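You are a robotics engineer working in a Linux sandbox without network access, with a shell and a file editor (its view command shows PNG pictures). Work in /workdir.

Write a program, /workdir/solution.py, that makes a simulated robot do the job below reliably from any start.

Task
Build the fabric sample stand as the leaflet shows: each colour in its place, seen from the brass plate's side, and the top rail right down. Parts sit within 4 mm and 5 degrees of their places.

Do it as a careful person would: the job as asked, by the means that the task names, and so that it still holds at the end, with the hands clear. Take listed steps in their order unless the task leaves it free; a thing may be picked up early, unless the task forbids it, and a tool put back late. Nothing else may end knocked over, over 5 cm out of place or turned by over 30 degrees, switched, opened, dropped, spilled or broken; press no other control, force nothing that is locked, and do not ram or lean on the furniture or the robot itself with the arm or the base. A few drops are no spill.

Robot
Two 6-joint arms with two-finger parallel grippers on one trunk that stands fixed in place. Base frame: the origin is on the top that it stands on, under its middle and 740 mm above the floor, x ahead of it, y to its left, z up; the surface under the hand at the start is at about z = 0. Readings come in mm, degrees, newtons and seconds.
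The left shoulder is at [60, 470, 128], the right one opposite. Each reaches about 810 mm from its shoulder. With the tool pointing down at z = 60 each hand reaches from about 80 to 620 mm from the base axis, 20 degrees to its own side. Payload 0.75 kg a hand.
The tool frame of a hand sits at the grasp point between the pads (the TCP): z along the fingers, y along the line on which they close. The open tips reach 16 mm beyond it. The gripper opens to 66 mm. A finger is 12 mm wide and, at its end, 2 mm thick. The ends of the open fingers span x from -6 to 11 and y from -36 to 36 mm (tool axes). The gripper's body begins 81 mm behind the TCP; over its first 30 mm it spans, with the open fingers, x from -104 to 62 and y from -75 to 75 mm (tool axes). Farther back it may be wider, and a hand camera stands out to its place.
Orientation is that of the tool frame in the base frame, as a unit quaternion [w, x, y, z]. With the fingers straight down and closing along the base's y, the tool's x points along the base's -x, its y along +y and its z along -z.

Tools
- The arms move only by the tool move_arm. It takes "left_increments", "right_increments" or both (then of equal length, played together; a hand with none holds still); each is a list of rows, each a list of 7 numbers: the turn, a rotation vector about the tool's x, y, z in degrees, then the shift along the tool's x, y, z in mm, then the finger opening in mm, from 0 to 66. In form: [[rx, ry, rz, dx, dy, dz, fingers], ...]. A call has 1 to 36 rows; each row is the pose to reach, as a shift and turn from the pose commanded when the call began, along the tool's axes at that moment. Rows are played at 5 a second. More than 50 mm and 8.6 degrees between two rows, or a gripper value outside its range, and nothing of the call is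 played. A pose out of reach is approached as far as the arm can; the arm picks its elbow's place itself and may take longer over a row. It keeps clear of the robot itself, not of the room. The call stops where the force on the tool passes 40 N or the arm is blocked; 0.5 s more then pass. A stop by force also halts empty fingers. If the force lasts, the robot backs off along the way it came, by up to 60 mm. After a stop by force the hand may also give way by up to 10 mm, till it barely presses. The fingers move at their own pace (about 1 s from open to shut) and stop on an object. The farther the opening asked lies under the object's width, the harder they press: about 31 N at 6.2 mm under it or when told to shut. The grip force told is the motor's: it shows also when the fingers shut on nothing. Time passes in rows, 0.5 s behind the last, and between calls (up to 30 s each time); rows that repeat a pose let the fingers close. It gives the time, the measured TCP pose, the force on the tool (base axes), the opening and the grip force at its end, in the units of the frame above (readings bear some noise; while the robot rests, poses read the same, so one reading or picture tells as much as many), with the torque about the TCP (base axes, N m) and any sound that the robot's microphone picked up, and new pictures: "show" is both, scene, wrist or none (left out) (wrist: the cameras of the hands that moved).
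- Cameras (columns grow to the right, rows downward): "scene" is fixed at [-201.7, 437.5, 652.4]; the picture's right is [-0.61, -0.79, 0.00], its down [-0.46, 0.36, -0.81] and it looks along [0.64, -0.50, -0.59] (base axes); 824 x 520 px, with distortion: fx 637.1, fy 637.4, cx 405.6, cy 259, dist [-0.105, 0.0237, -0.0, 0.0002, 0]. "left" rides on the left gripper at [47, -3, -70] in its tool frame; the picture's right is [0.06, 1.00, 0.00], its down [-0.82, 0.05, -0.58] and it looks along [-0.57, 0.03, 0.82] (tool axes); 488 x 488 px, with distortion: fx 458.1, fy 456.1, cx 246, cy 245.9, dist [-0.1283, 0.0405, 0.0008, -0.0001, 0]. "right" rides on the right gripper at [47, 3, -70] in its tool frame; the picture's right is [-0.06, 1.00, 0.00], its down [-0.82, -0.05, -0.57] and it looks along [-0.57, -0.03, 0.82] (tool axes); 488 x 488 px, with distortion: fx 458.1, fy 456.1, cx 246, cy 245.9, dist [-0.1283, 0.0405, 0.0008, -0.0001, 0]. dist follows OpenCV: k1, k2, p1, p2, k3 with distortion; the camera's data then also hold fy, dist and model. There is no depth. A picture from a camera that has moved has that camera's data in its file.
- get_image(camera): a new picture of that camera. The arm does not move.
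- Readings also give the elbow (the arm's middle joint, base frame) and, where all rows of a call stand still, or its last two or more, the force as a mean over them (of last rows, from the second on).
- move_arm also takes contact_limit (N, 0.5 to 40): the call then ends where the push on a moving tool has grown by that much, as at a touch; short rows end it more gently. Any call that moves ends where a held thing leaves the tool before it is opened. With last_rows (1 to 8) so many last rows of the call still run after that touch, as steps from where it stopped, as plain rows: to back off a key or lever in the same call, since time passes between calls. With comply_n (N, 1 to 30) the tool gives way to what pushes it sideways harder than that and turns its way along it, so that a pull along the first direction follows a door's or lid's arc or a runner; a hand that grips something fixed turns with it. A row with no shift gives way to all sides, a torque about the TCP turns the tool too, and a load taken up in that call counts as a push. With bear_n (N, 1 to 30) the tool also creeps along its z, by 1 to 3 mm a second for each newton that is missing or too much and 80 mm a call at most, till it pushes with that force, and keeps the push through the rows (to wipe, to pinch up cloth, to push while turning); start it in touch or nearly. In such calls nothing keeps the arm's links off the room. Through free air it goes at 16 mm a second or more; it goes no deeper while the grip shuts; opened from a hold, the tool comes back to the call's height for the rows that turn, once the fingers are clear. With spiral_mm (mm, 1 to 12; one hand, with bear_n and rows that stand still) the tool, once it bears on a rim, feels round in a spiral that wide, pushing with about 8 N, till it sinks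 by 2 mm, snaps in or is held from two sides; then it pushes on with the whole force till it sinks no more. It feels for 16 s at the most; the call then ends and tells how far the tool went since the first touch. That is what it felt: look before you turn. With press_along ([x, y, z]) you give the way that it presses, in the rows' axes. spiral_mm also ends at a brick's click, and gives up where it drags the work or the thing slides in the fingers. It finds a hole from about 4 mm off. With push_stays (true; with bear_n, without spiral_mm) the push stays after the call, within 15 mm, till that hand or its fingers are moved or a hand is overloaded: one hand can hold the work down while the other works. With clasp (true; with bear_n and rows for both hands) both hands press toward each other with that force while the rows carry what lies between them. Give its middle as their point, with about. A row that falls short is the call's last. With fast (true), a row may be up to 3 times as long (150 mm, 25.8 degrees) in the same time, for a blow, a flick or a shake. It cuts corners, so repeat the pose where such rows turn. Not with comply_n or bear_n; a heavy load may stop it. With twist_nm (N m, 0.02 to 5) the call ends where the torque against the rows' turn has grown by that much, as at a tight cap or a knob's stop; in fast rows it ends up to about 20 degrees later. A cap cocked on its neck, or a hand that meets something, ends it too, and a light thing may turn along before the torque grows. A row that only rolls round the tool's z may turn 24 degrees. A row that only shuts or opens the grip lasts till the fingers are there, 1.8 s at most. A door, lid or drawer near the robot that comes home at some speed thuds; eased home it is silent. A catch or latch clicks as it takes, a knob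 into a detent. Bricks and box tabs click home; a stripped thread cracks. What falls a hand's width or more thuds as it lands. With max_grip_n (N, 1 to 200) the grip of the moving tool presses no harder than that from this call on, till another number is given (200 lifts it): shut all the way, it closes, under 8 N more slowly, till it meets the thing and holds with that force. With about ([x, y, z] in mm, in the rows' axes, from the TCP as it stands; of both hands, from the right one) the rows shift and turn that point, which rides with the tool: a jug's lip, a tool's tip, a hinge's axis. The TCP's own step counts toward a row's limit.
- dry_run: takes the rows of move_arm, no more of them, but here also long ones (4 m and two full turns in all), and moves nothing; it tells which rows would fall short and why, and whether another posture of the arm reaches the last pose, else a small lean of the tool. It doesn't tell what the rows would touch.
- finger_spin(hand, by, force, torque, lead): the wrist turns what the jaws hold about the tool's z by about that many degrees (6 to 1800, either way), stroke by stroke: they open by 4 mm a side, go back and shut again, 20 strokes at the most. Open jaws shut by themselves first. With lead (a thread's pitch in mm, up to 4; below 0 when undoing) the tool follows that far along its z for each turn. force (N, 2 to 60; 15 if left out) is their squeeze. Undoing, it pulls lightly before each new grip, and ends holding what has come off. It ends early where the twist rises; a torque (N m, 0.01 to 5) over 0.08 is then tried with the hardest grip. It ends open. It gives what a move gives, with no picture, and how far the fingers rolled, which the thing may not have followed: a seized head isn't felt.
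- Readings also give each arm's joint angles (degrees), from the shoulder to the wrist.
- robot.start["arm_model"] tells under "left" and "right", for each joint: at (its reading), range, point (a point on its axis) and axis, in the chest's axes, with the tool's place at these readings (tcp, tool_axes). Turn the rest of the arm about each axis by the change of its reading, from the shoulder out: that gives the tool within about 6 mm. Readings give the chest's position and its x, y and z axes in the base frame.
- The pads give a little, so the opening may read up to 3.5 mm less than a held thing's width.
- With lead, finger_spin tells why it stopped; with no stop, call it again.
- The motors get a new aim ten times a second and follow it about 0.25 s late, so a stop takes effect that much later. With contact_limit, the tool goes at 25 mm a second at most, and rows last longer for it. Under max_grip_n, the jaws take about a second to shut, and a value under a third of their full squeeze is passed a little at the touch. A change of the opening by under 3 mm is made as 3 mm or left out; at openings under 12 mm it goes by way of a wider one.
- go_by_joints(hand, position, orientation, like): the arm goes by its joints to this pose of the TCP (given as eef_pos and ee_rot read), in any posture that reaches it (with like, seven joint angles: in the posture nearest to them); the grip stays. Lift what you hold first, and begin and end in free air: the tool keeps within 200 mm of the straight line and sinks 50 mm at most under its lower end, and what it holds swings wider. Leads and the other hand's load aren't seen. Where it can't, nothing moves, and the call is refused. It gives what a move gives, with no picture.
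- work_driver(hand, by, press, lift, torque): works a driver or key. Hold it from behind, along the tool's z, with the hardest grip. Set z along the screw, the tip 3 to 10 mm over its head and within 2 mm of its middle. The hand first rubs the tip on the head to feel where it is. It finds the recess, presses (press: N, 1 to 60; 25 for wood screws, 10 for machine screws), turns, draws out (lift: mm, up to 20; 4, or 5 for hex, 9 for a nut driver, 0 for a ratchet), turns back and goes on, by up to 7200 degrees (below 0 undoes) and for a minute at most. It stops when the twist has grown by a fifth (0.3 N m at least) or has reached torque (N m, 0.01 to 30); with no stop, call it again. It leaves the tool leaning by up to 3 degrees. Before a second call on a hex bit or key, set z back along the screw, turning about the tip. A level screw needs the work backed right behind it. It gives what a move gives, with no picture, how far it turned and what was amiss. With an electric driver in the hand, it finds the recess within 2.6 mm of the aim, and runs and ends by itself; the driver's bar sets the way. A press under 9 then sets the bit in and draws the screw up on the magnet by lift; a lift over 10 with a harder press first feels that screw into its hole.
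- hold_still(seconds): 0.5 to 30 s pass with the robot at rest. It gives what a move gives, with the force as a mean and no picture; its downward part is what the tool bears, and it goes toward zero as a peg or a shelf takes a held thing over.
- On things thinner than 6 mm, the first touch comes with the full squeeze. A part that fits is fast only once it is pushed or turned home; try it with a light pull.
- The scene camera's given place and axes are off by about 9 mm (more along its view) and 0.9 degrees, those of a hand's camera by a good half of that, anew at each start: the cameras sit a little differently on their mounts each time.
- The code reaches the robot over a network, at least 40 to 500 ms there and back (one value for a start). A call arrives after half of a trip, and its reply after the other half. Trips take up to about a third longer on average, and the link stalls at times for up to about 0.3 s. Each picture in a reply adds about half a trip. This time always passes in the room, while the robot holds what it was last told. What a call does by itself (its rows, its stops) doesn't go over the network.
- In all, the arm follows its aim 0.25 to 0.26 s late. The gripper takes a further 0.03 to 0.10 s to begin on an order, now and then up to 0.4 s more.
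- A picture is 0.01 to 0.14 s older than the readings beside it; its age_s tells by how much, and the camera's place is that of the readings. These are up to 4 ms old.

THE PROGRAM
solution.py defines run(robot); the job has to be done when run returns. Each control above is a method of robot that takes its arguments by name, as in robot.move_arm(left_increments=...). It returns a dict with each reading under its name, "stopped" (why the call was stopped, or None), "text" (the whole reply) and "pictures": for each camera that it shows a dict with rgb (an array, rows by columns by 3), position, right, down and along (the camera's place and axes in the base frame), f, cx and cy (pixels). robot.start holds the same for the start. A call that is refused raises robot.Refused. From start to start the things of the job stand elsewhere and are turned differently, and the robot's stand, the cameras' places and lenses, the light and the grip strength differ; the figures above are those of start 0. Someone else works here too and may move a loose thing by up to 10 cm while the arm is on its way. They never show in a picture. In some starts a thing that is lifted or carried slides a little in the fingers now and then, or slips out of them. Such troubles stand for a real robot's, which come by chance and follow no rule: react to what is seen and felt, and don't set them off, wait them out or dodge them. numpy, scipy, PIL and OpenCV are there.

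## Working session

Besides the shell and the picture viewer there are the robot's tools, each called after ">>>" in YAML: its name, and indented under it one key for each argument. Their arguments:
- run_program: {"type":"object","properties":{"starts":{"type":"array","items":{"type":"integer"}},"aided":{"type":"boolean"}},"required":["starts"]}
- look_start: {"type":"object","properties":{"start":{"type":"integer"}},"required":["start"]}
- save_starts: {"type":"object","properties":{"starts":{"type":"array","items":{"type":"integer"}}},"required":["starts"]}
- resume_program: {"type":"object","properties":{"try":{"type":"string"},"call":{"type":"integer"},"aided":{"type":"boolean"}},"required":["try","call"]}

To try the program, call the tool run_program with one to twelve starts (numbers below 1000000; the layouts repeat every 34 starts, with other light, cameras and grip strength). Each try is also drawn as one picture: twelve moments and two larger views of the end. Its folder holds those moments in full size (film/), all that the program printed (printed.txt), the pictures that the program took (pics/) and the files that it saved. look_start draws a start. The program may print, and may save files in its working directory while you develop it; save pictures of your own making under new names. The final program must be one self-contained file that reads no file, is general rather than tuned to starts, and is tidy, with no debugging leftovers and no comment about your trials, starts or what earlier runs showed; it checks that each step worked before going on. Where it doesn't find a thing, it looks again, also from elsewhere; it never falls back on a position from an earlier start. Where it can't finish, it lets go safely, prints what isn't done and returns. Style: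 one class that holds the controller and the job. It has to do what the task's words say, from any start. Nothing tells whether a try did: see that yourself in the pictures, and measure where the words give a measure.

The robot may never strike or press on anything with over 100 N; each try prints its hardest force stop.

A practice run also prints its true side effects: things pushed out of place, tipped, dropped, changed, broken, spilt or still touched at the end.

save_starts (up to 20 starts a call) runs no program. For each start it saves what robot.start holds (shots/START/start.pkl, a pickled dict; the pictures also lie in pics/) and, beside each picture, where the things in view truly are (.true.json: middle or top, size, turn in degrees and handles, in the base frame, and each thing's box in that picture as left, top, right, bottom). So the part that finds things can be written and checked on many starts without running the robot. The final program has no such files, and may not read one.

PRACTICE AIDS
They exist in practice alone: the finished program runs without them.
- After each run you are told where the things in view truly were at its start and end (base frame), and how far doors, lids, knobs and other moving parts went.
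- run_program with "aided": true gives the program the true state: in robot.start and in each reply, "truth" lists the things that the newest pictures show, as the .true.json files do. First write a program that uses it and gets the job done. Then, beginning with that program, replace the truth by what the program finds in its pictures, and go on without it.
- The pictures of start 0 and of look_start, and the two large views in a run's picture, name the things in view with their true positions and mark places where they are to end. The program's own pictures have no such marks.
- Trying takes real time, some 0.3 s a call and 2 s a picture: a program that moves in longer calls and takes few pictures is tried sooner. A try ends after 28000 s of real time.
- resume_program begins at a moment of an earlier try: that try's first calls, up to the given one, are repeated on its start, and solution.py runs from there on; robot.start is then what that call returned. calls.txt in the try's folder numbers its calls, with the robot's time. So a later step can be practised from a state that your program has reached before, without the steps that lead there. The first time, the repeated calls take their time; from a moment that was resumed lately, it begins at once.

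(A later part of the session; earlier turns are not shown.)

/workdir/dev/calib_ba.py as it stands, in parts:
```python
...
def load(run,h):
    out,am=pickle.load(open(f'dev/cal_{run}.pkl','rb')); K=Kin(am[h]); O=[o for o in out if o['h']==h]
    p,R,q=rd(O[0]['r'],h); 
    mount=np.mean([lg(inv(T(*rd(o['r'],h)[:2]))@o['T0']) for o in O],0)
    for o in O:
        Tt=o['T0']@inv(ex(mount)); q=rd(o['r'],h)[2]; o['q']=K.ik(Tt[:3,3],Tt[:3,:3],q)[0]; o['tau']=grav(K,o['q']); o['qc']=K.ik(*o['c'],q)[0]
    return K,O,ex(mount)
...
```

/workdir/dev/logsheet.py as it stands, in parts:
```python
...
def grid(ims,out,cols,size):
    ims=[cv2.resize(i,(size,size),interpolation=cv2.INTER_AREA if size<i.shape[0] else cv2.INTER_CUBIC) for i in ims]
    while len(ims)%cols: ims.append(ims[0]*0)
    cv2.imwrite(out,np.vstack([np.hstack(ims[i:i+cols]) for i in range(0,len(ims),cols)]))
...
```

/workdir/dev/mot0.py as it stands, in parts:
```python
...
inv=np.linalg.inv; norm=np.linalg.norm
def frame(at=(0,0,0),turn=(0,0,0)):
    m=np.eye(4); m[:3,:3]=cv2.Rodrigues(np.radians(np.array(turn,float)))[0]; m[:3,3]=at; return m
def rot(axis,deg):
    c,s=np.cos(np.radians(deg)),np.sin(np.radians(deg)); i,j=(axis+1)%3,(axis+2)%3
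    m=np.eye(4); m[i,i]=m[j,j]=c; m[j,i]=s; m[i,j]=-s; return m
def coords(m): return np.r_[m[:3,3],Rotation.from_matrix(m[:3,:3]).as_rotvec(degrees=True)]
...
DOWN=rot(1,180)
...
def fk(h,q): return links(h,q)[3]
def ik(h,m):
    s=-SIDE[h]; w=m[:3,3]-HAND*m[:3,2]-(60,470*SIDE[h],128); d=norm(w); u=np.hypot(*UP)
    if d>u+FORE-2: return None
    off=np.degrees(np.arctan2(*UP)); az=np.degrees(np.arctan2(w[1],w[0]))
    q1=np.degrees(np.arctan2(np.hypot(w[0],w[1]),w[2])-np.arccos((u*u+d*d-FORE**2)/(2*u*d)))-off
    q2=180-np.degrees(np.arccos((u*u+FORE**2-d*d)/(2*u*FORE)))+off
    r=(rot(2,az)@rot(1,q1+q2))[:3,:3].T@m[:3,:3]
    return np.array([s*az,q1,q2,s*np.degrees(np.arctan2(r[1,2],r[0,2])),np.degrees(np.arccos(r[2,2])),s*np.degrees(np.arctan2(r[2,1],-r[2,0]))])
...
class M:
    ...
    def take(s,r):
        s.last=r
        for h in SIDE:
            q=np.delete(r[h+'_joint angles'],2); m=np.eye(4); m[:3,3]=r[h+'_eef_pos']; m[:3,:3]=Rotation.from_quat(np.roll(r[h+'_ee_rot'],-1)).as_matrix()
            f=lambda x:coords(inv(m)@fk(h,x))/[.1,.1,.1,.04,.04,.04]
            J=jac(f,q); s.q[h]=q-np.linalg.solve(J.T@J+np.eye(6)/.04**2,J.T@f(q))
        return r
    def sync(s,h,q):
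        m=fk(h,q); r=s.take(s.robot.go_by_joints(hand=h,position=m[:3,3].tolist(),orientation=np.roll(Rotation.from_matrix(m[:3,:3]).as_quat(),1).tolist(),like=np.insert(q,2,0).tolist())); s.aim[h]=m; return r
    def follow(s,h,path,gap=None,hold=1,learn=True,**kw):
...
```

View /workdir/dev/a.png

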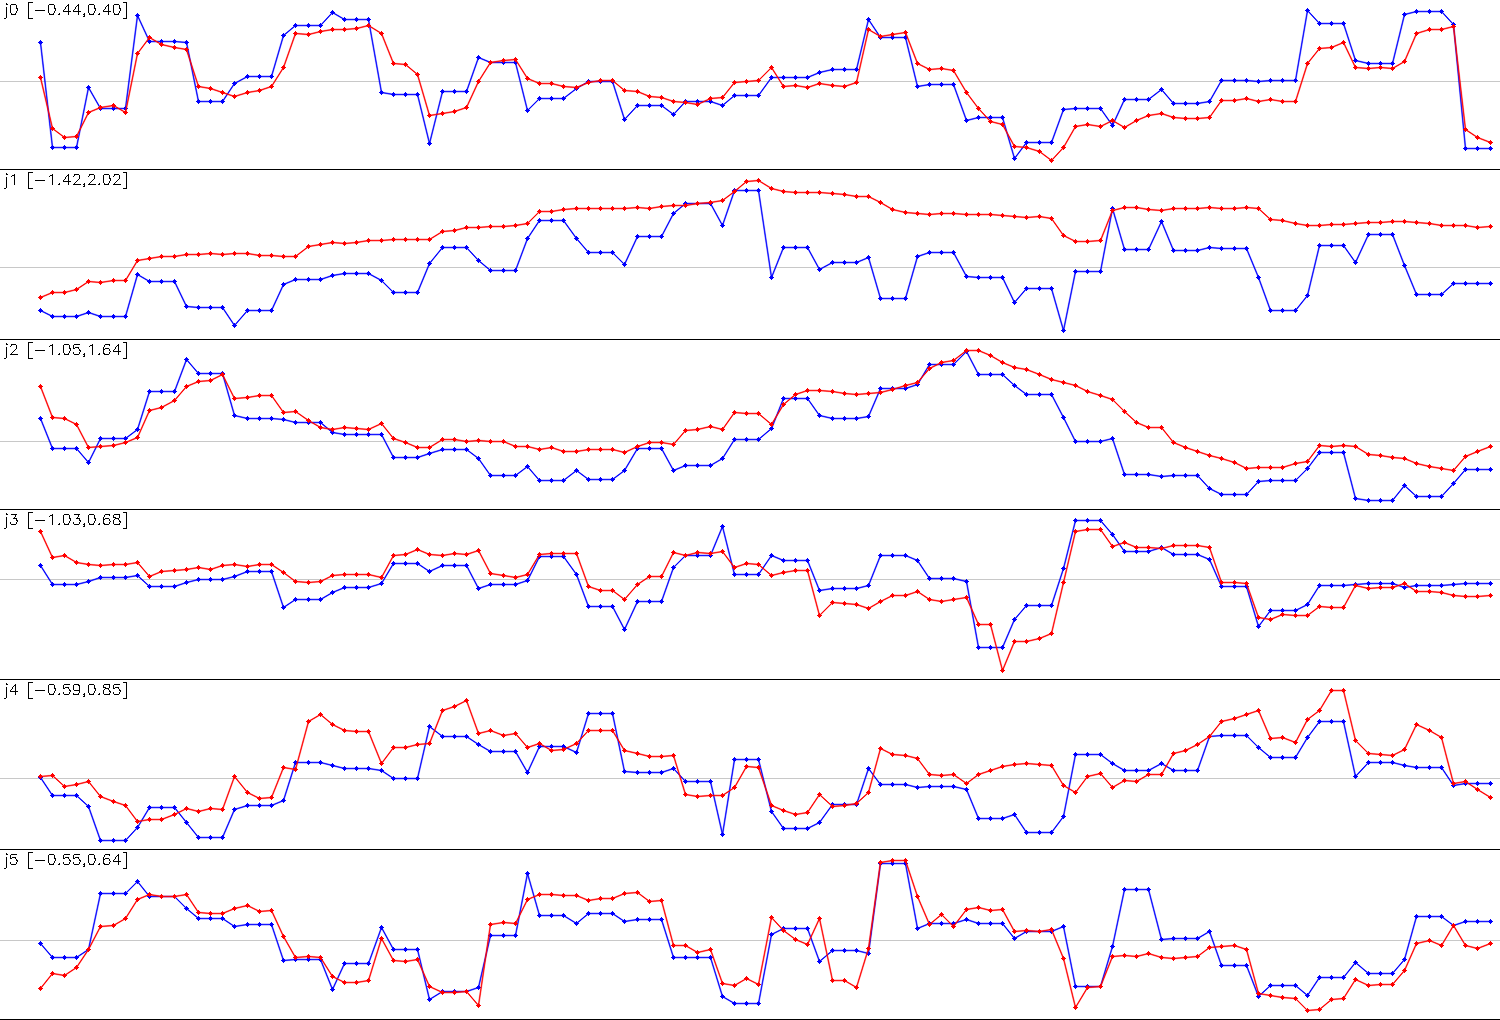

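```bash
cd /workdir; python3 - <<'E'
import pickle,numpy as np,sys
sys.path.insert(0,'dev'); from mot0 import *
np.set_printoptions(suppress=True,linewidth=200,precision=2)
L=pickle.load(open('runs/010_start3/log.pkl','rb'))
for l in L[18:40]:
    print(l[1],l[2],(l[3]-L[0][3]),(l[4]-L[0][3]),'cart',fk('left',l[4])[:3,3]-fk('left',l[3])[:3,3],coords(fk('left',l[4])@inv(fk('left',l[3])))[3:])
E=np.array([l[4]-l[3] for l in L]); k=np.array([l[1] for l in L])
for a in range(0,240,60):
    print('mean',E[a:a+60].mean(0),'sd',E[a:a+60].std(0))
Q=np.array([l[4] for l in L]); d=np.diff(Q,axis=0)
print('hold1 change rms',d[k[1:]==1].std(0),'hold2',d[k[1:]==2].std(0))
print(np.corrcoef((E-np.repeat([E[a:a+60].mean(0) for a in range(0,240,60)],60,0)).T))
E
```

```text
1 29.6 [-0.19 -0.01 -0.01 -0.07 -0.26  0.15] [-0.27  1.26  0.41  0.01 -0.2   0.26] cart [  0.08   1.04 -14.14] [1.53 0.79 0.2 ]
2 31.8 [-0.19 -0.01 -0.01 -0.07 -0.26  0.15] [-0.25  1.25  0.41  0.01 -0.19  0.26] cart [ -0.1    0.95 -14.05] [1.52 0.79 0.19]
0 32.8 [ 0.04  0.58 -0.03 -0.48 -0.21 -0.13] [-0.14  1.23  0.11 -0.08  0.1   0.05] cart [-0.17  1.39 -7.31] [0.75 0.79 0.48]
0 33.7 [ 0.09  0.72 -0.07 -0.39  0.14 -0.13] [ 0.05  1.24  0.13 -0.18  0.08 -0.11] cart [-0.32  0.09 -6.12] [0.52 0.46 0.04]
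1 34.9 [ 0.09  0.72 -0.07 -0.39  0.14 -0.13] [ 0.05  1.46 -0.05 -0.19  0.54 -0.1 ] cart [-0.55  0.9  -7.36] [0.96 0.64 0.22]
2 37.1 [ 0.09  0.72 -0.07 -0.39  0.14 -0.13] [ 0.06  1.51 -0.16 -0.19  0.6  -0.11] cart [-0.58  0.66 -7.14] [0.95 0.64 0.22]
0 38.1 [ 0.16  0.8  -0.25 -0.31  0.11 -0.37] [ 0.07  1.54 -0.2  -0.11  0.51 -0.26] cart [-0.19  1.22 -7.5 ] [0.95 0.64 0.33]
0 39.1 [ 0.12  0.85 -0.3  -0.25  0.09 -0.16] [ 0.07  1.54 -0.17 -0.1   0.46 -0.31] cart [-0.46  1.24 -7.32] [1.05 0.6  0.05]
1 40.3 [ 0.12  0.85 -0.3  -0.25  0.09 -0.16] [ 0.07  1.55 -0.18 -0.1   0.45 -0.31] cart [-0.47  1.17 -7.41] [1.05 0.6  0.04]
2 42.6 [ 0.12  0.85 -0.3  -0.25  0.09 -0.16] [ 0.09  1.6  -0.21 -0.1   0.45 -0.3 ] cart [-0.54  0.96 -7.65] [1.06 0.61 0.04]
0 43.6 [-0.28  0.68 -0.29 -0.2   0.07  0.12] [ 0.05  1.59 -0.09 -0.14  0.14  0.04] cart [-2.87 -1.35 -9.59] [ 1.08  0.54 -0.38]
0 44.5 [-0.29  0.4  -0.7   0.02 -0.   -0.05] [-0.12  1.61 -0.36  0.11  0.29 -0.13] cart [ -2.1    0.32 -13.27] [ 1.67  0.82 -0.14]
1 45.8 [-0.29  0.4  -0.7   0.02 -0.   -0.05] [-0.13  1.61 -0.43  0.13  0.29 -0.14] cart [ -1.99   0.07 -12.85] [ 1.59  0.81 -0.14]
2 48.0 [-0.29  0.4  -0.7   0.02 -0.   -0.05] [-0.18  1.62 -0.53  0.18  0.32 -0.13] cart [ -1.61   0.08 -12.47] [ 1.51  0.83 -0.06]
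0 48.9 [-0.56  1.08 -0.63 -0.06  0.49 -0.45] [-0.41  1.62 -0.52  0.13  0.33 -0.34] cart [-1.6  -1.5  -5.74] [ 0.34  0.38 -0.11]
0 49.9 [-0.28  1.43 -0.56 -0.    0.39 -0.38] [-0.4   1.81 -0.38  0.11  0.64 -0.39] cart [ 0.15  1.6  -4.7 ] [0.68 0.43 0.2 ]
1 51.1 [-0.28  1.43 -0.56 -0.    0.39 -0.38] [-0.39  1.84 -0.38  0.14  0.69 -0.39] cart [-0.06  1.66 -5.03] [0.73 0.48 0.21]
2 53.4 [-0.28  1.43 -0.56 -0.    0.39 -0.38] [-0.36  1.89 -0.43  0.13  0.74 -0.38] cart [-0.21  1.54 -5.23] [0.78 0.49 0.21]
0 54.3 [-0.09  1.14 -0.72 -0.26  0.31 -0.35] [-0.22  1.9  -0.39  0.17  0.42 -0.49] cart [-0.62  1.06 -9.39] [0.96 0.89 0.06]
0 55.2 [-0.11  0.91 -1.03 -0.21  0.25  0.06] [-0.11  1.92 -0.42 -0.09  0.45  0.15] cart [ -1.19   1.82 -12.98] [1.58 0.84 0.16]
1 56.5 [-0.11  0.91 -1.03 -0.21  0.25  0.06] [-0.1   1.91 -0.42 -0.11  0.41  0.16] cart [ -1.15   1.66 -12.83] [1.53 0.8  0.14]
2 58.8 [-0.11  0.91 -1.03 -0.21  0.25  0.06] [-0.1   1.94 -0.5  -0.13  0.43  0.16] cart [ -1.03   1.45 -12.63] [1.51 0.77 0.14]
mean [0.01 0.71 0.25 0.15 0.13 0.02] sd [0.1  0.39 0.28 0.11 0.18 0.13]
mean [-0.05  1.23  0.41 -0.12  0.16 -0.08] sd [0.09 0.54 0.31 0.16 0.22 0.17]
mean [-0.03  1.11  0.35  0.19  0.11 -0.1 ] sd [0.07 0.58 0.27 0.13 0.19 0.16]
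mean [-0.03  1.18  0.29 -0.19  0.12 -0.  ] sd [0.1  0.6  0.21 0.14 0.25 0.19]
hold1 change rms [0.02 0.05 0.08 0.04 0.09 0.06] hold2 [0.02 0.04 0.08 0.07 0.04 0.03]
[[ 1.    0.06 -0.01 -0.3  -0.05  0.15]
 [ 0.06  1.   -0.25 -0.19  0.21 -0.  ]
 [-0.01 -0.25  1.    0.15 -0.23  0.07]
 [-0.3  -0.19  0.15  1.   -0.01 -0.31]
 [-0.05  0.21 -0.23 -0.01  1.   -0.04]
 [ 0.15 -0.    0.07 -0.31 -0.04  1.  ]]
```

```bash
cd /workdir; python3 - <<'E'
import json,glob,numpy as np
for i in range(34):
    T={}
    for f in glob.glob(f'shots/{i}/pics/*.true.json'):
        for t in json.load(open(f))['things']: T[(t['name'],tuple(t['centre']))]=t
    s=''
    for (n,c),t in sorted(T.items()):
        if n in('grooved post','fabric tile'): continue
        s+=f" {n.split()[-2][:4] if ' ' in n else ''}{n.split()[-1][:4]}({c[0]:.0f},{c[1]:.0f},{t['yaw']:.0f})"
    print(i,s[:210])
E
```

```text
0  stanbase(335,-100,-90) tilehold(352,195,-105) toprail(468,-137,85)
1  modevase(313,472,-90) stanbase(335,-100,-90) stanleaf(626,-181,-91) tilehold(252,144,-88) toprail(451,-226,-87)
2  modedraw(390,513,-90) modevase(313,522,-90) toprail(453,-282,-97)
3  posthold(468,296,-96) tilehold(279,-278,-123) toprail(424,-185,-93)
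4  stanbase(335,-100,-90) tilehold(306,168,-113) toprail(466,-249,-91)
5  modevase(313,522,-90) tilehold(255,-329,-114) toprail(478,-161,-90)
6  modedraw(390,513,-90) tilehold(283,-315,-94) toprail(445,-167,-83)
7  modevase(313,522,-90) tilehold(286,-358,-89) toprail(460,-322,-87)
8  modedraw(390,513,-90) modewind(467,625,-90) toprail(476,-272,-91)
9  tilehold(299,-324,-112) tilehold(306,204,-75) toprail(462,-221,-86)
10  modevase(313,472,-90) tilehold(268,158,-87) toprail(433,-305,-88)
11  modevase(313,522,-90) tilehold(333,-338,-66) toprail(483,-236,-91)
12  modedraw(390,513,-90) modevase(313,522,-90) tilehold(237,-349,-95) tilehold(276,252,-100) toprail(451,-236,-100)
13  modedraw(390,563,-90) modevase(313,572,-90) posthold(526,273,-117) toprail(452,-145,-80)
14  tilehold(265,-282,-87) tilehold(323,206,-96) toprail(464,-265,-83)
15  tilehold(252,-340,-106) tilehold(264,251,-107) toprail(445,-143,-100)
16  modedraw(340,563,-90) tilehold(290,-263,-74) toprail(431,-219,-91)
17  modevase(313,522,-90) tilehold(344,-340,-107) toprail(480,-255,-90)
18  modevase(313,522,-90) tilehold(299,-363,-83) toprail(462,-194,-79)
19  modevase(313,522,-90) tilehold(310,-323,-100) toprail(458,-359,89)
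20  modevase(313,522,-90) tilehold(283,-358,-114) toprail(460,-281,-91)
21  modevase(313,572,-90) tilehold(316,-254,-88) toprail(474,-152,-87)
22  modevase(313,522,-90) stanbase(335,-50,-90) toprail(449,-245,-97)
23  modedraw(390,513,-90) tilehold(277,-357,-100) toprail(439,-301,94)
24  modedraw(340,563,-90) tilehold(264,-301,-118) toprail(422,-154,93)
25  modedraw(390,513,-90) tilehold(349,-347,-85) toprail(481,-221,-90)
26  modedraw(340,563,-90) modevase(263,572,-90) toprail(406,-115,-96)
27  modevase(313,522,-90) tilehold(243,-354,-105) toprail(460,-236,-92)
28  tilehold(249,242,-100) tilehold(301,-301,-82) toprail(446,-263,-94)
29  modedraw(340,563,-90) modewind(417,675,-90) toprail(425,-239,-87)
30  modedraw(390,513,-90) tilehold(240,-361,-79) toprail(443,-309,-96)
31  tilehold(231,-348,-86) tilehold(275,238,-104) toprail(464,-138,-83)
32  modedraw(340,563,-90) modewind(417,675,-90) toprail(391,-83,-94)
33  modedraw(390,513,-90) tilehold(290,-309,-82) toprail(460,-178,-78)
```

```bash
cd /workdir; cp dev/mot0.py solution.py; cat >> solution.py <<'E'
MOUNT={h:None for h in SIDE}
def eye_pose(target,dist,az,el,roll=0):
    d=np.array([np.cos(np.radians(az))*np.cos(np.radians(el)),np.sin(np.radians(az))*np.cos(np.radians(el)),-np.sin(np.radians(el))])
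    r=np.array([-np.sin(np.radians(az)),np.cos(np.radians(az)),0]); m=np.eye(4); m[:3,:3]=np.c_[r,np.cross(d,r),d]; m[:3,3]=np.array(target)-dist*d
    return m@rot(2,roll)
def run(robot):
    s=M(robot); L=[('start',robot.start)]
    for h in SIDE:
        p=robot.start['pictures'][h]; c=np.eye(4); c[:3,:3]=Rotation.from_matrix(np.c_[p['right'],p['down'],p['along']]).as_matrix(); c[:3,3]=p['position']; MOUNT[h]=inv(fk(h,s.q[h]))@c
    home={h:ik(h,frame((260,400*SIDE[h],320))@DOWN) for h in SIDE}
    def shot(h,tag):
        r=robot.get_image(camera=h); L.append((tag,h,dict(s.q),r))
    def see(h,tag,target,dist,az,el,roll=0):
        for k in range(12):
            m=eye_pose(target,dist,az,el-3*k,roll)@inv(MOUNT[h]); q=ik(h,m)
            if q is not None and q[4]<123 and abs(q[5])<170 and abs(q[3])<170 and q[2]>40 and q[1]>-95: break
        else: print('no',tag); return
        if m[2,3]<215: print('low',tag); return
        s.sync(h,q); s.take(robot.hold_still(seconds=0.5)); shot(h,tag)
    for h in('right','left'): s.sync(h,home[h])
    for h in SIDE:
        sd=SIDE[h]
        see(h,'near',(220,sd*260,0),400,-sd*70,70)
        see(h,'mid',(330,sd*260,0),400,-sd*30,70)
        see(h,'far',(480,sd*240,0),420,-sd*20,65)
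        see(h,'base1',(320,-50,0),450,-sd*60,55)
        see(h,'base2',(320,-50,0),400,-sd*25,55)
        see(h,'base3',(320,-50+sd*60,0),350,-sd*95,65)
        s.sync(h,home[h])
    if robot.start['left_eef_pos'][0]==407.2:
        s.sync('right',ik('right',eye_pose((330,100,300),330,90,20)@inv(MOUNT['right'])))
        for yaw in(0,90,-90,-45):
            s.sync('left',ik('left',frame((330,130,220))@rot(2,yaw)@DOWN)); s.take(robot.hold_still(seconds=0.5)); shot('right','hand')
        for g in(20,12,0):
            s.follow('left',[s.q['left']]*6,gap=g); shot('left','gap%d'%g); shot('right','gap%d'%g)
    pickle.dump(L,open('log.pkl','wb'))
E
```

```text
(no output)
```

>>> run_program:
  starts: [0,7,13,19,26,32]
  aided: true

```text
start 0: the program ran to its end; ended at 59 s after 62 calls; force stops 0; side effects: none; picture: runs/011_start0/film.png
truly, at the start (base frame, mm): grooved post middle [587.0, 253.0, 81.0], turned -115.0 degrees; grooved post middle [567.0, 210.0, 81.0], turned -115.0 degrees; grooved post middle [547.0, 166.0, 81.0], turned -115.0 degrees; grooved post middle [527.0, 123.0, 81.0], turned -115.0 degrees; grooved post middle [507.0, 79.0, 81.0], turned -115.0 degrees; fabric tile middle [305.0, -394.0, 34.0], turned -111.0 degrees; fabric tile middle [375.0, 188.0, 34.0], turned -105.0 degrees; fabric tile middle [283.0, 213.0, 34.0], turned -105.0 degrees; fabric tile middle [394.0, -428.0, 34.0], turned -111.0 degrees; fabric tile middle [422.0, 176.0, 34.0], turned -105.0 degrees; fabric tile middle [350.0, -411.0, 34.0], turned -111.0 degrees; fabric tile middle [260.0, -378.0, 34.0], turned -111.0 degrees; fabric tile middle [329.0, 201.0, 34.0], turned -105.0 degrees; top rail middle [468.0, -137.0, 10.0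], turned 85.0 degrees; sample stand base middle [335.0, -100.0, 17.0], turned -90.0 degrees; tile holder middle [352.0, 195.0, 10.0], turned -105.0 degrees
truly, at the end (base frame, mm): grooved post middle [587.0, 253.0, 81.0], turned -115.0 degrees; grooved post middle [567.0, 210.0, 81.0], turned -115.0 degrees; grooved post middle [547.0, 166.0, 81.0], turned -115.0 degrees; grooved post middle [527.0, 123.0, 81.0], turned -115.0 degrees; grooved post middle [507.0, 79.0, 81.0], turned -115.0 degrees; fabric tile middle [305.0, -394.0, 34.0], turned -111.0 degrees; fabric tile middle [375.0, 188.0, 34.0], turned -105.0 degrees; fabric tile middle [283.0, 213.0, 34.0], turned -105.0 degrees; fabric tile middle [394.0, -428.0, 34.0], turned -111.0 degrees; fabric tile middle [422.0, 176.0, 34.0], turned -105.0 degrees; fabric tile middle [350.0, -411.0, 34.0], turned -111.0 degrees; fabric tile middle [260.0, -378.0, 34.0], turned -111.0 degrees; fabric tile middle [329.0, 201.0, 34.0], turned -105.0 degrees; top rail middle [468.0, -137.0, 10.0], turned 85.0 degrees; tile holder middle [352.0, 195.0, 10.0], turned -105.0 degrees; post holder middle [547.0, 166.0, 14.0], turned -115.0 degrees

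start 7: the program ran to its end; ended at 52 s after 40 calls; force stops 0; side effects: none; picture: runs/011_start7/film.png
truly, at the start (base frame, mm): grooved post middle [480.0, 360.0, 81.0], turned -84.0 degrees; grooved post middle [485.0, 312.0, 81.0], turned -84.0 degrees; grooved post middle [489.0, 265.0, 81.0], turned -84.0 degrees; grooved post middle [494.0, 217.0, 81.0], turned -84.0 degrees; grooved post middle [499.0, 169.0, 81.0], turned -84.0 degrees; fabric tile middle [262.0, -359.0, 34.0], turned -89.0 degrees; fabric tile middle [288.0, 186.0, 34.0], turned -88.0 degrees; fabric tile middle [192.0, 183.0, 34.0], turned -88.0 degrees; fabric tile middle [358.0, -357.0, 34.0], turned -89.0 degrees; fabric tile middle [336.0, 188.0, 34.0], turned -88.0 degrees; fabric tile middle [310.0, -358.0, 34.0], turned -89.0 degrees; fabric tile middle [214.0, -359.0, 34.0], turned -89.0 degrees; fabric tile middle [240.0, 185.0, 34.0], turned -88.0 degrees; top rail middle [460.0, -322.0, 10.0], turned -87.0 degrees; tile holder middle [286.0, -358.0, 10.0], turned -89.0 degrees; model vase middle [313.0, 522.0, 19.0], turned -90.0 degrees
truly, at the end (base frame, mm): grooved post middle [480.0, 360.0, 81.0], turned -84.0 degrees; grooved post middle [489.0, 265.0, 81.0], turned -84.0 degrees; grooved post middle [494.0, 217.0, 81.0], turned -84.0 degrees; grooved post middle [499.0, 169.0, 81.0], turned -84.0 degrees; fabric tile middle [262.0, -359.0, 34.0], turned -89.0 degrees; fabric tile middle [288.0, 186.0, 34.0], turned -88.0 degrees; fabric tile middle [192.0, 183.0, 34.0], turned -88.0 degrees; fabric tile middle [358.0, -357.0, 34.0], turned -89.0 degrees; fabric tile middle [336.0, 188.0, 34.0], turned -88.0 degrees; fabric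 tile middle [310.0, -358.0, 34.0], turned -89.0 degrees; fabric tile middle [214.0, -359.0, 34.0], turned -89.0 degrees; fabric tile middle [240.0, 185.0, 34.0], turned -88.0 degrees; top rail middle [460.0, -322.0, 10.0], turned -87.0 degrees; tile holder middle [286.0, -358.0, 10.0], turned -89.0 degrees; model drawer middle [390.0, 513.0, 10.0], turned -90.0 degrees; model lampshade middle [308.0, 583.0, 14.0], turned -90.0 degrees

start 13: the program ran to its end; ended at 38 s after 40 calls; force stops 0; side effects: none; picture: runs/011_start13/film.png
truly, at the start (base frame, mm): grooved post middle [570.0, 358.0, 81.0], turned -117.0 degrees; grooved post middle [548.0, 315.0, 81.0], turned -117.0 degrees; grooved post middle [526.0, 273.0, 81.0], turned -117.0 degrees; grooved post middle [504.0, 230.0, 81.0], turned -117.0 degrees; grooved post middle [482.0, 187.0, 81.0], turned -117.0 degrees; fabric tile middle [178.0, -268.0, 34.0], turned -80.0 degrees; fabric tile middle [247.0, 250.0, 34.0], turned -84.0 degrees; fabric tile middle [273.0, -252.0, 34.0], turned -80.0 degrees; fabric tile middle [294.0, 255.0, 34.0], turned -84.0 degrees; fabric tile middle [225.0, -260.0, 34.0], turned -80.0 degrees; fabric tile middle [131.0, -276.0, 34.0], turned -80.0 degrees; fabric tile middle [199.0, 245.0, 34.0], turned -84.0 degrees; top rail middle [452.0, -145.0, 10.0], turned -80.0 degrees; model drawer middle [390.0, 563.0, 10.0], turned -90.0 degrees; model vase middle [313.0, 572.0, 19.0], turned -90.0 degrees; post holder middle [526.0, 273.0, 14.0], turned -117.0 degrees
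truly, at the end (base frame, mm): grooved post middle [570.0, 358.0, 81.0], turned -117.0 degrees; grooved post middle [548.0, 315.0, 81.0], turned -117.0 degrees; grooved post middle [526.0, 273.0, 81.0], turned -117.0 degrees; grooved post middle [504.0, 230.0, 81.0], turned -117.0 degrees; grooved post middle [482.0, 187.0, 81.0], turned -117.0 degrees; fabric tile middle [178.0, -268.0, 34.0], turned -80.0 degrees; fabric tile middle [247.0, 250.0, 34.0], turned -84.0 degrees; fabric tile middle [151.0, 240.0, 34.0], turned -84.0 degrees; fabric tile middle [273.0, -252.0, 34.0], turned -80.0 degrees; fabric tile middle [294.0, 255.0, 34.0], turned -84.0 degrees; fabric tile middle [225.0, -260.0, 34.0], turned -80.0 degrees; fabric tile middle [131.0, -276.0, 34.0], turned -80.0 degrees; fabric tile middle [199.0, 245.0, 34.0], turned -84.0 degrees; top rail middle [452.0, -145.0, 10.0], turned -80.0 degrees; tile holder middle [202.0, -264.0, 10.0], turned -80.0 degrees; tile holder middle [223.0, 247.0, 10.0], turned -84.0 degrees

start 19: the program ran to its end; ended at 40 s after 40 calls; force stops 0; side effects: none; picture: runs/011_start19/film.png
truly, at the start (base frame, mm): grooved post middle [531.0, 317.0, 81.0], turned -106.0 degrees; grooved post middle [518.0, 271.0, 81.0], turned -106.0 degrees; grooved post middle [505.0, 224.0, 81.0], turned -106.0 degrees; grooved post middle [492.0, 178.0, 81.0], turned -106.0 degrees; grooved post middle [479.0, 132.0, 81.0], turned -106.0 degrees; fabric tile middle [286.0, -319.0, 34.0], turned -100.0 degrees; fabric tile middle [282.0, 231.0, 34.0], turned -113.0 degrees; fabric tile middle [194.0, 269.0, 34.0], turned -113.0 degrees; fabric tile middle [381.0, -335.0, 34.0], turned -100.0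 degrees; fabric tile middle [326.0, 212.0, 34.0], turned -113.0 degrees; fabric tile middle [333.0, -327.0, 34.0], turned -100.0 degrees; fabric tile middle [239.0, -311.0, 34.0], turned -100.0 degrees; fabric tile middle [238.0, 250.0, 34.0], turned -113.0 degrees; top rail middle [458.0, -359.0, 10.0], turned 89.0 degrees; tile holder middle [310.0, -323.0, 10.0], turned -100.0 degrees; model vase middle [313.0, 522.0, 19.0], turned -90.0 degrees
truly, at the end (base frame, mm): grooved post middle [531.0, 317.0, 81.0], turned -106.0 degrees; grooved post middle [518.0, 271.0, 81.0], turned -106.0 degrees; grooved post middle [505.0, 224.0, 81.0], turned -106.0 degrees; grooved post middle [492.0, 178.0, 81.0], turned -106.0 degrees; grooved post middle [479.0, 132.0, 81.0], turned -106.0 degrees; fabric tile middle [286.0, -319.0, 34.0], turned -100.0 degrees; fabric tile middle [282.0, 231.0, 34.0], turned -113.0 degrees; fabric tile middle [194.0, 269.0, 34.0], turned -113.0 degrees; fabric tile middle [381.0, -335.0, 34.0], turned -100.0 degrees; fabric tile middle [326.0, 212.0, 34.0], turned -113.0 degrees; fabric tile middle [333.0, -327.0, 34.0], turned -100.0 degrees; fabric tile middle [239.0, -311.0, 34.0], turned -100.0 degrees; fabric tile middle [238.0, 250.0, 34.0], turned -113.0 degrees; top rail middle [458.0, -359.0, 10.0], turned 89.0 degrees; tile holder middle [310.0, -323.0, 10.0], turned -100.0 degrees; model vase middle [313.0, 522.0, 19.0], turned -90.0 degrees

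start 26: the program ran to its end; ended at 37 s after 40 calls; force stops 0; side effects: none; picture: runs/011_start26/film.png
truly, at the start (base frame, mm): grooved post middle [479.0, 360.0, 81.0], turned -92.0 degrees; grooved post middle [477.0, 312.0, 81.0], turned -92.0 degrees; grooved post middle [475.0, 264.0, 81.0], turned -92.0 degrees; grooved post middle [473.0, 216.0, 81.0], turned -92.0 degrees; grooved post middle [471.0, 168.0, 81.0], turned -92.0 degrees; fabric tile middle [132.0, -272.0, 34.0], turned -65.0 degrees; fabric tile middle [181.0, 279.0, 34.0], turned -88.0 degrees; fabric tile middle [85.0, 275.0, 34.0], turned -88.0 degrees; fabric tile middle [219.0, -232.0, 34.0], turned -65.0 degrees; fabric tile middle [229.0, 281.0, 34.0], turned -88.0 degrees; fabric tile middle [175.0, -252.0, 34.0], turned -65.0 degrees; fabric tile middle [88.0, -293.0, 34.0], turned -65.0 degrees; fabric tile middle [133.0, 277.0, 34.0], turned -88.0 degrees; top rail middle [406.0, -115.0, 10.0], turned -96.0 degrees; model drawer middle [340.0, 563.0, 10.0], turned -90.0 degrees; model vase middle [263.0, 572.0, 19.0], turned -90.0 degrees
truly, at the end (base frame, mm): grooved post middle [479.0, 360.0, 81.0], turned -92.0 degrees; grooved post middle [477.0, 312.0, 81.0], turned -92.0 degrees; grooved post middle [475.0, 264.0, 81.0], turned -92.0 degrees; grooved post middle [473.0, 216.0, 81.0], turned -92.0 degrees; grooved post middle [471.0, 168.0, 81.0], turned -92.0 degrees; fabric tile middle [132.0, -272.0, 34.0], turned -65.0 degrees; fabric tile middle [181.0, 279.0, 34.0], turned -88.0 degrees; fabric tile middle [85.0, 275.0, 34.0], turned -88.0 degrees; fabric tile middle [219.0, -232.0, 34.0], turned -65.0 degrees; fabric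 tile middle [229.0, 281.0, 34.0], turned -88.0 degrees; fabric tile middle [175.0, -252.0, 34.0], turned -65.0 degrees; fabric tile middle [88.0, -293.0, 34.0], turned -65.0 degrees; fabric tile middle [133.0, 277.0, 34.0], turned -88.0 degrees; top rail middle [406.0, -115.0, 10.0], turned -96.0 degrees; tile holder middle [157.0, 278.0, 10.0], turned -88.0 degrees; tile holder middle [153.0, -262.0, 10.0], turned -65.0 degrees

start 32: the program ran to its end; ended at 44 s after 40 calls; force stops 0; side effects: none; picture: runs/011_start32/film.png
truly, at the start (base frame, mm): grooved post middle [438.0, 376.0, 81.0], turned -76.0 degrees; grooved post middle [449.0, 330.0, 81.0], turned -76.0 degrees; grooved post middle [461.0, 283.0, 81.0], turned -76.0 degrees; grooved post middle [472.0, 236.0, 81.0], turned -76.0 degrees; grooved post middle [484.0, 190.0, 81.0], turned -76.0 degrees; fabric tile middle [199.0, -281.0, 34.0], turned -63.0 degrees; fabric tile middle [222.0, 254.0, 34.0], turned -85.0 degrees; fabric tile middle [127.0, 245.0, 34.0], turned -85.0 degrees; fabric tile middle [285.0, -238.0, 34.0], turned -63.0 degrees; fabric tile middle [270.0, 258.0, 34.0], turned -85.0 degrees; fabric tile middle [242.0, -260.0, 34.0], turned -63.0 degrees; fabric tile middle [156.0, -302.0, 34.0], turned -63.0 degrees; fabric tile middle [174.0, 249.0, 34.0], turned -85.0 degrees; top rail middle [391.0, -83.0, 10.0], turned -94.0 degrees; model drawer middle [340.0, 563.0, 10.0], turned -90.0 degrees; model window middle [417.0, 675.0, 76.0], turned -90.0 degrees
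truly, at the end (base frame, mm): grooved post middle [438.0, 376.0, 81.0], turned -76.0 degrees; grooved post middle [449.0, 330.0, 81.0], turned -76.0 degrees; grooved post middle [461.0, 283.0, 81.0], turned -76.0 degrees; grooved post middle [472.0, 236.0, 81.0], turned -76.0 degrees; grooved post middle [484.0, 190.0, 81.0], turned -76.0 degrees; fabric tile middle [199.0, -281.0, 34.0], turned -63.0 degrees; fabric tile middle [222.0, 254.0, 34.0], turned -85.0 degrees; fabric tile middle [127.0, 245.0, 34.0], turned -85.0 degrees; fabric tile middle [285.0, -238.0, 34.0], turned -63.0 degrees; fabric tile middle [270.0, 258.0, 34.0], turned -85.0 degrees; fabric tile middle [242.0, -260.0, 34.0], turned -63.0 degrees; fabric tile middle [156.0, -302.0, 34.0], turned -63.0 degrees; fabric tile middle [174.0, 249.0, 34.0], turned -85.0 degrees; top rail middle [391.0, -83.0, 10.0], turned -94.0 degrees; tile holder middle [221.0, -270.0, 10.0], turned -63.0 degrees; model vase middle [263.0, 572.0, 19.0], turned -90.0 degrees
```

```bash
cd /workdir; cat > dev/show.py <<'E'
import pickle,sys,cv2,numpy as np
sys.path.insert(0,'dev'); from logsheet import grid
def pics(run):
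    return [(l[0]+' '+l[1][0],l[3]['pictures'][l[1]]['rgb']) for l in pickle.load(open(f'runs/{run}/log.pkl','rb'))[1:]]
def lab(t,im):
    im=im[::-1,::-1,::-1].copy(); cv2.putText(im,t,(5,30),0,1,(0,0,255),2); return im
E
python3 - <<'E'
import sys; sys.path.insert(0,'dev'); from show import *
ims=[]
for s in(0,7,13,19,26,32): ims+=[lab(f'{s} '+t,im) for t,im in pics(f'011_start{s}')[:12] if t[:5] not in('base2','base3')]
grid(ims,'dev/a.png',8,220)
grid([lab(t,im) for t,im in pics('011_start0')[12:]],'dev/b.png',4,420)
E
```

```text
(no output)
```

View /workdir/dev/a.png

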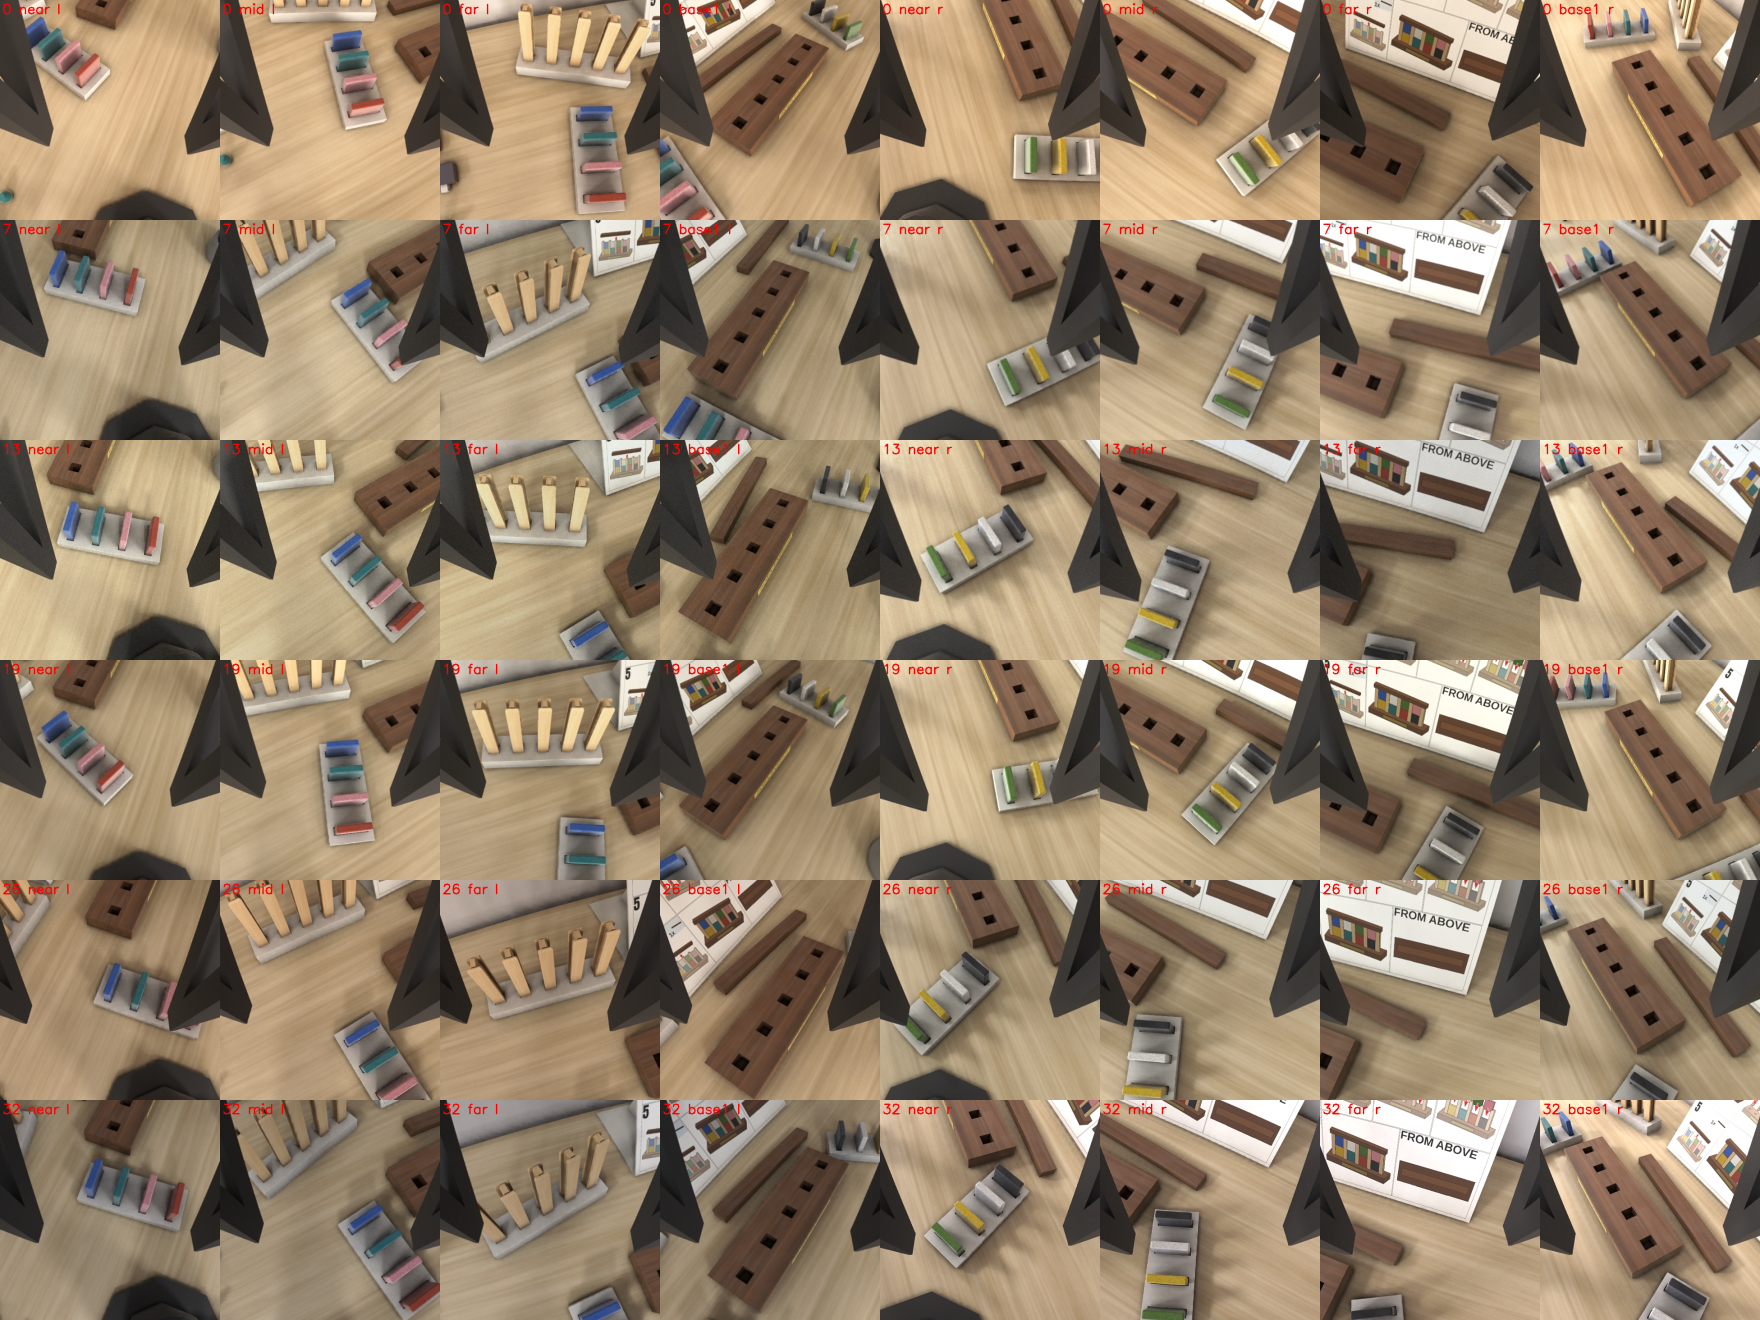

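View /workdir/dev/b.png

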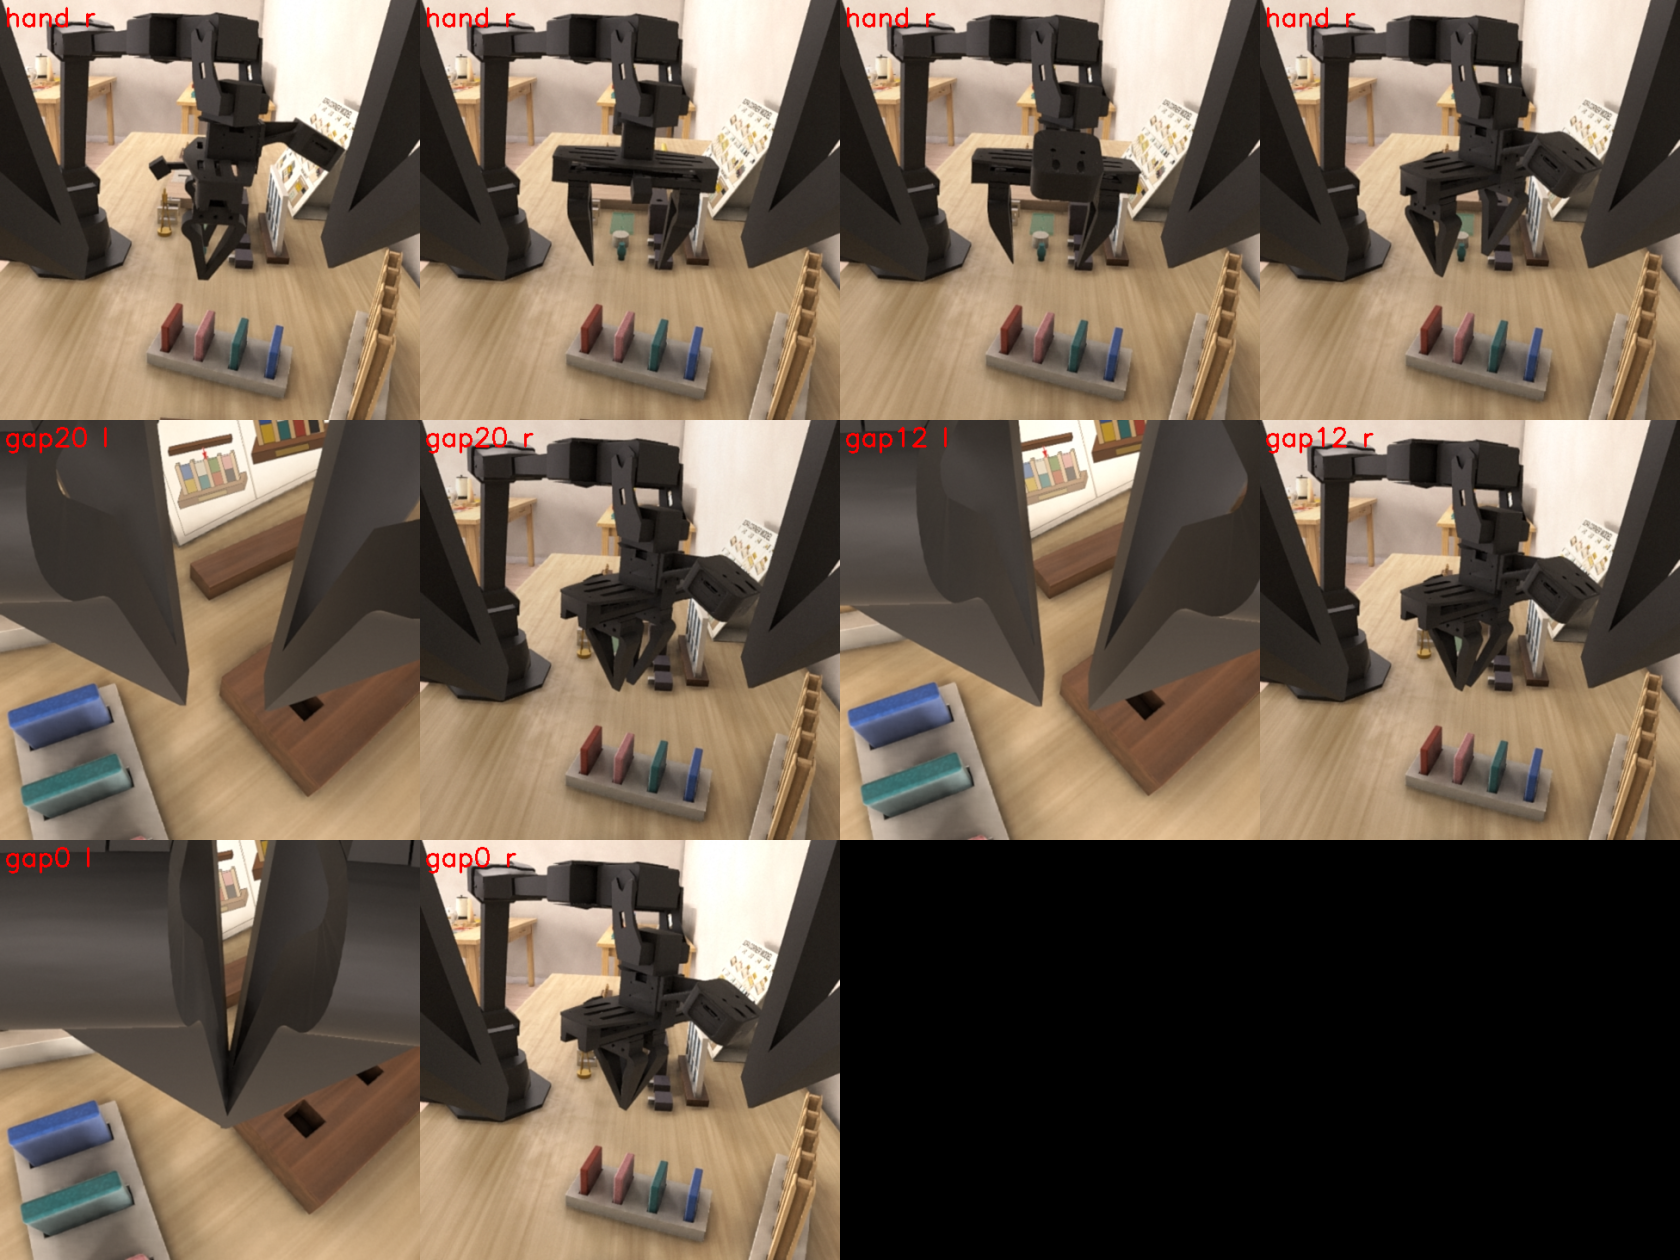

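```bash
cd /workdir; python3 - <<'E'
import sys; sys.path.insert(0,'dev'); from show import *
P=pics('011_start0')
def crop(im,x,y,s): return im[::-1,::-1,::-1][y:y+s,x:x+s].copy()
rd=lambda n:cv2.imread(f'runs/004_start0/pics/{n}.png')[:,:,::-1]
g=lambda im:(255*(im/255.)**0.55).astype(np.uint8)
grid([crop(rd('014_left'),280,300,180),crop(rd('013_left'),170,200,220),crop(rd('016_left'),70,130,220),g(crop(P[12][1],160,110,240)),g(crop(P[13][1],140,100,240)),crop(rd('011_right'),70,170,300)],'dev/a.png',3,560)
E
```

```text
(no output)
```

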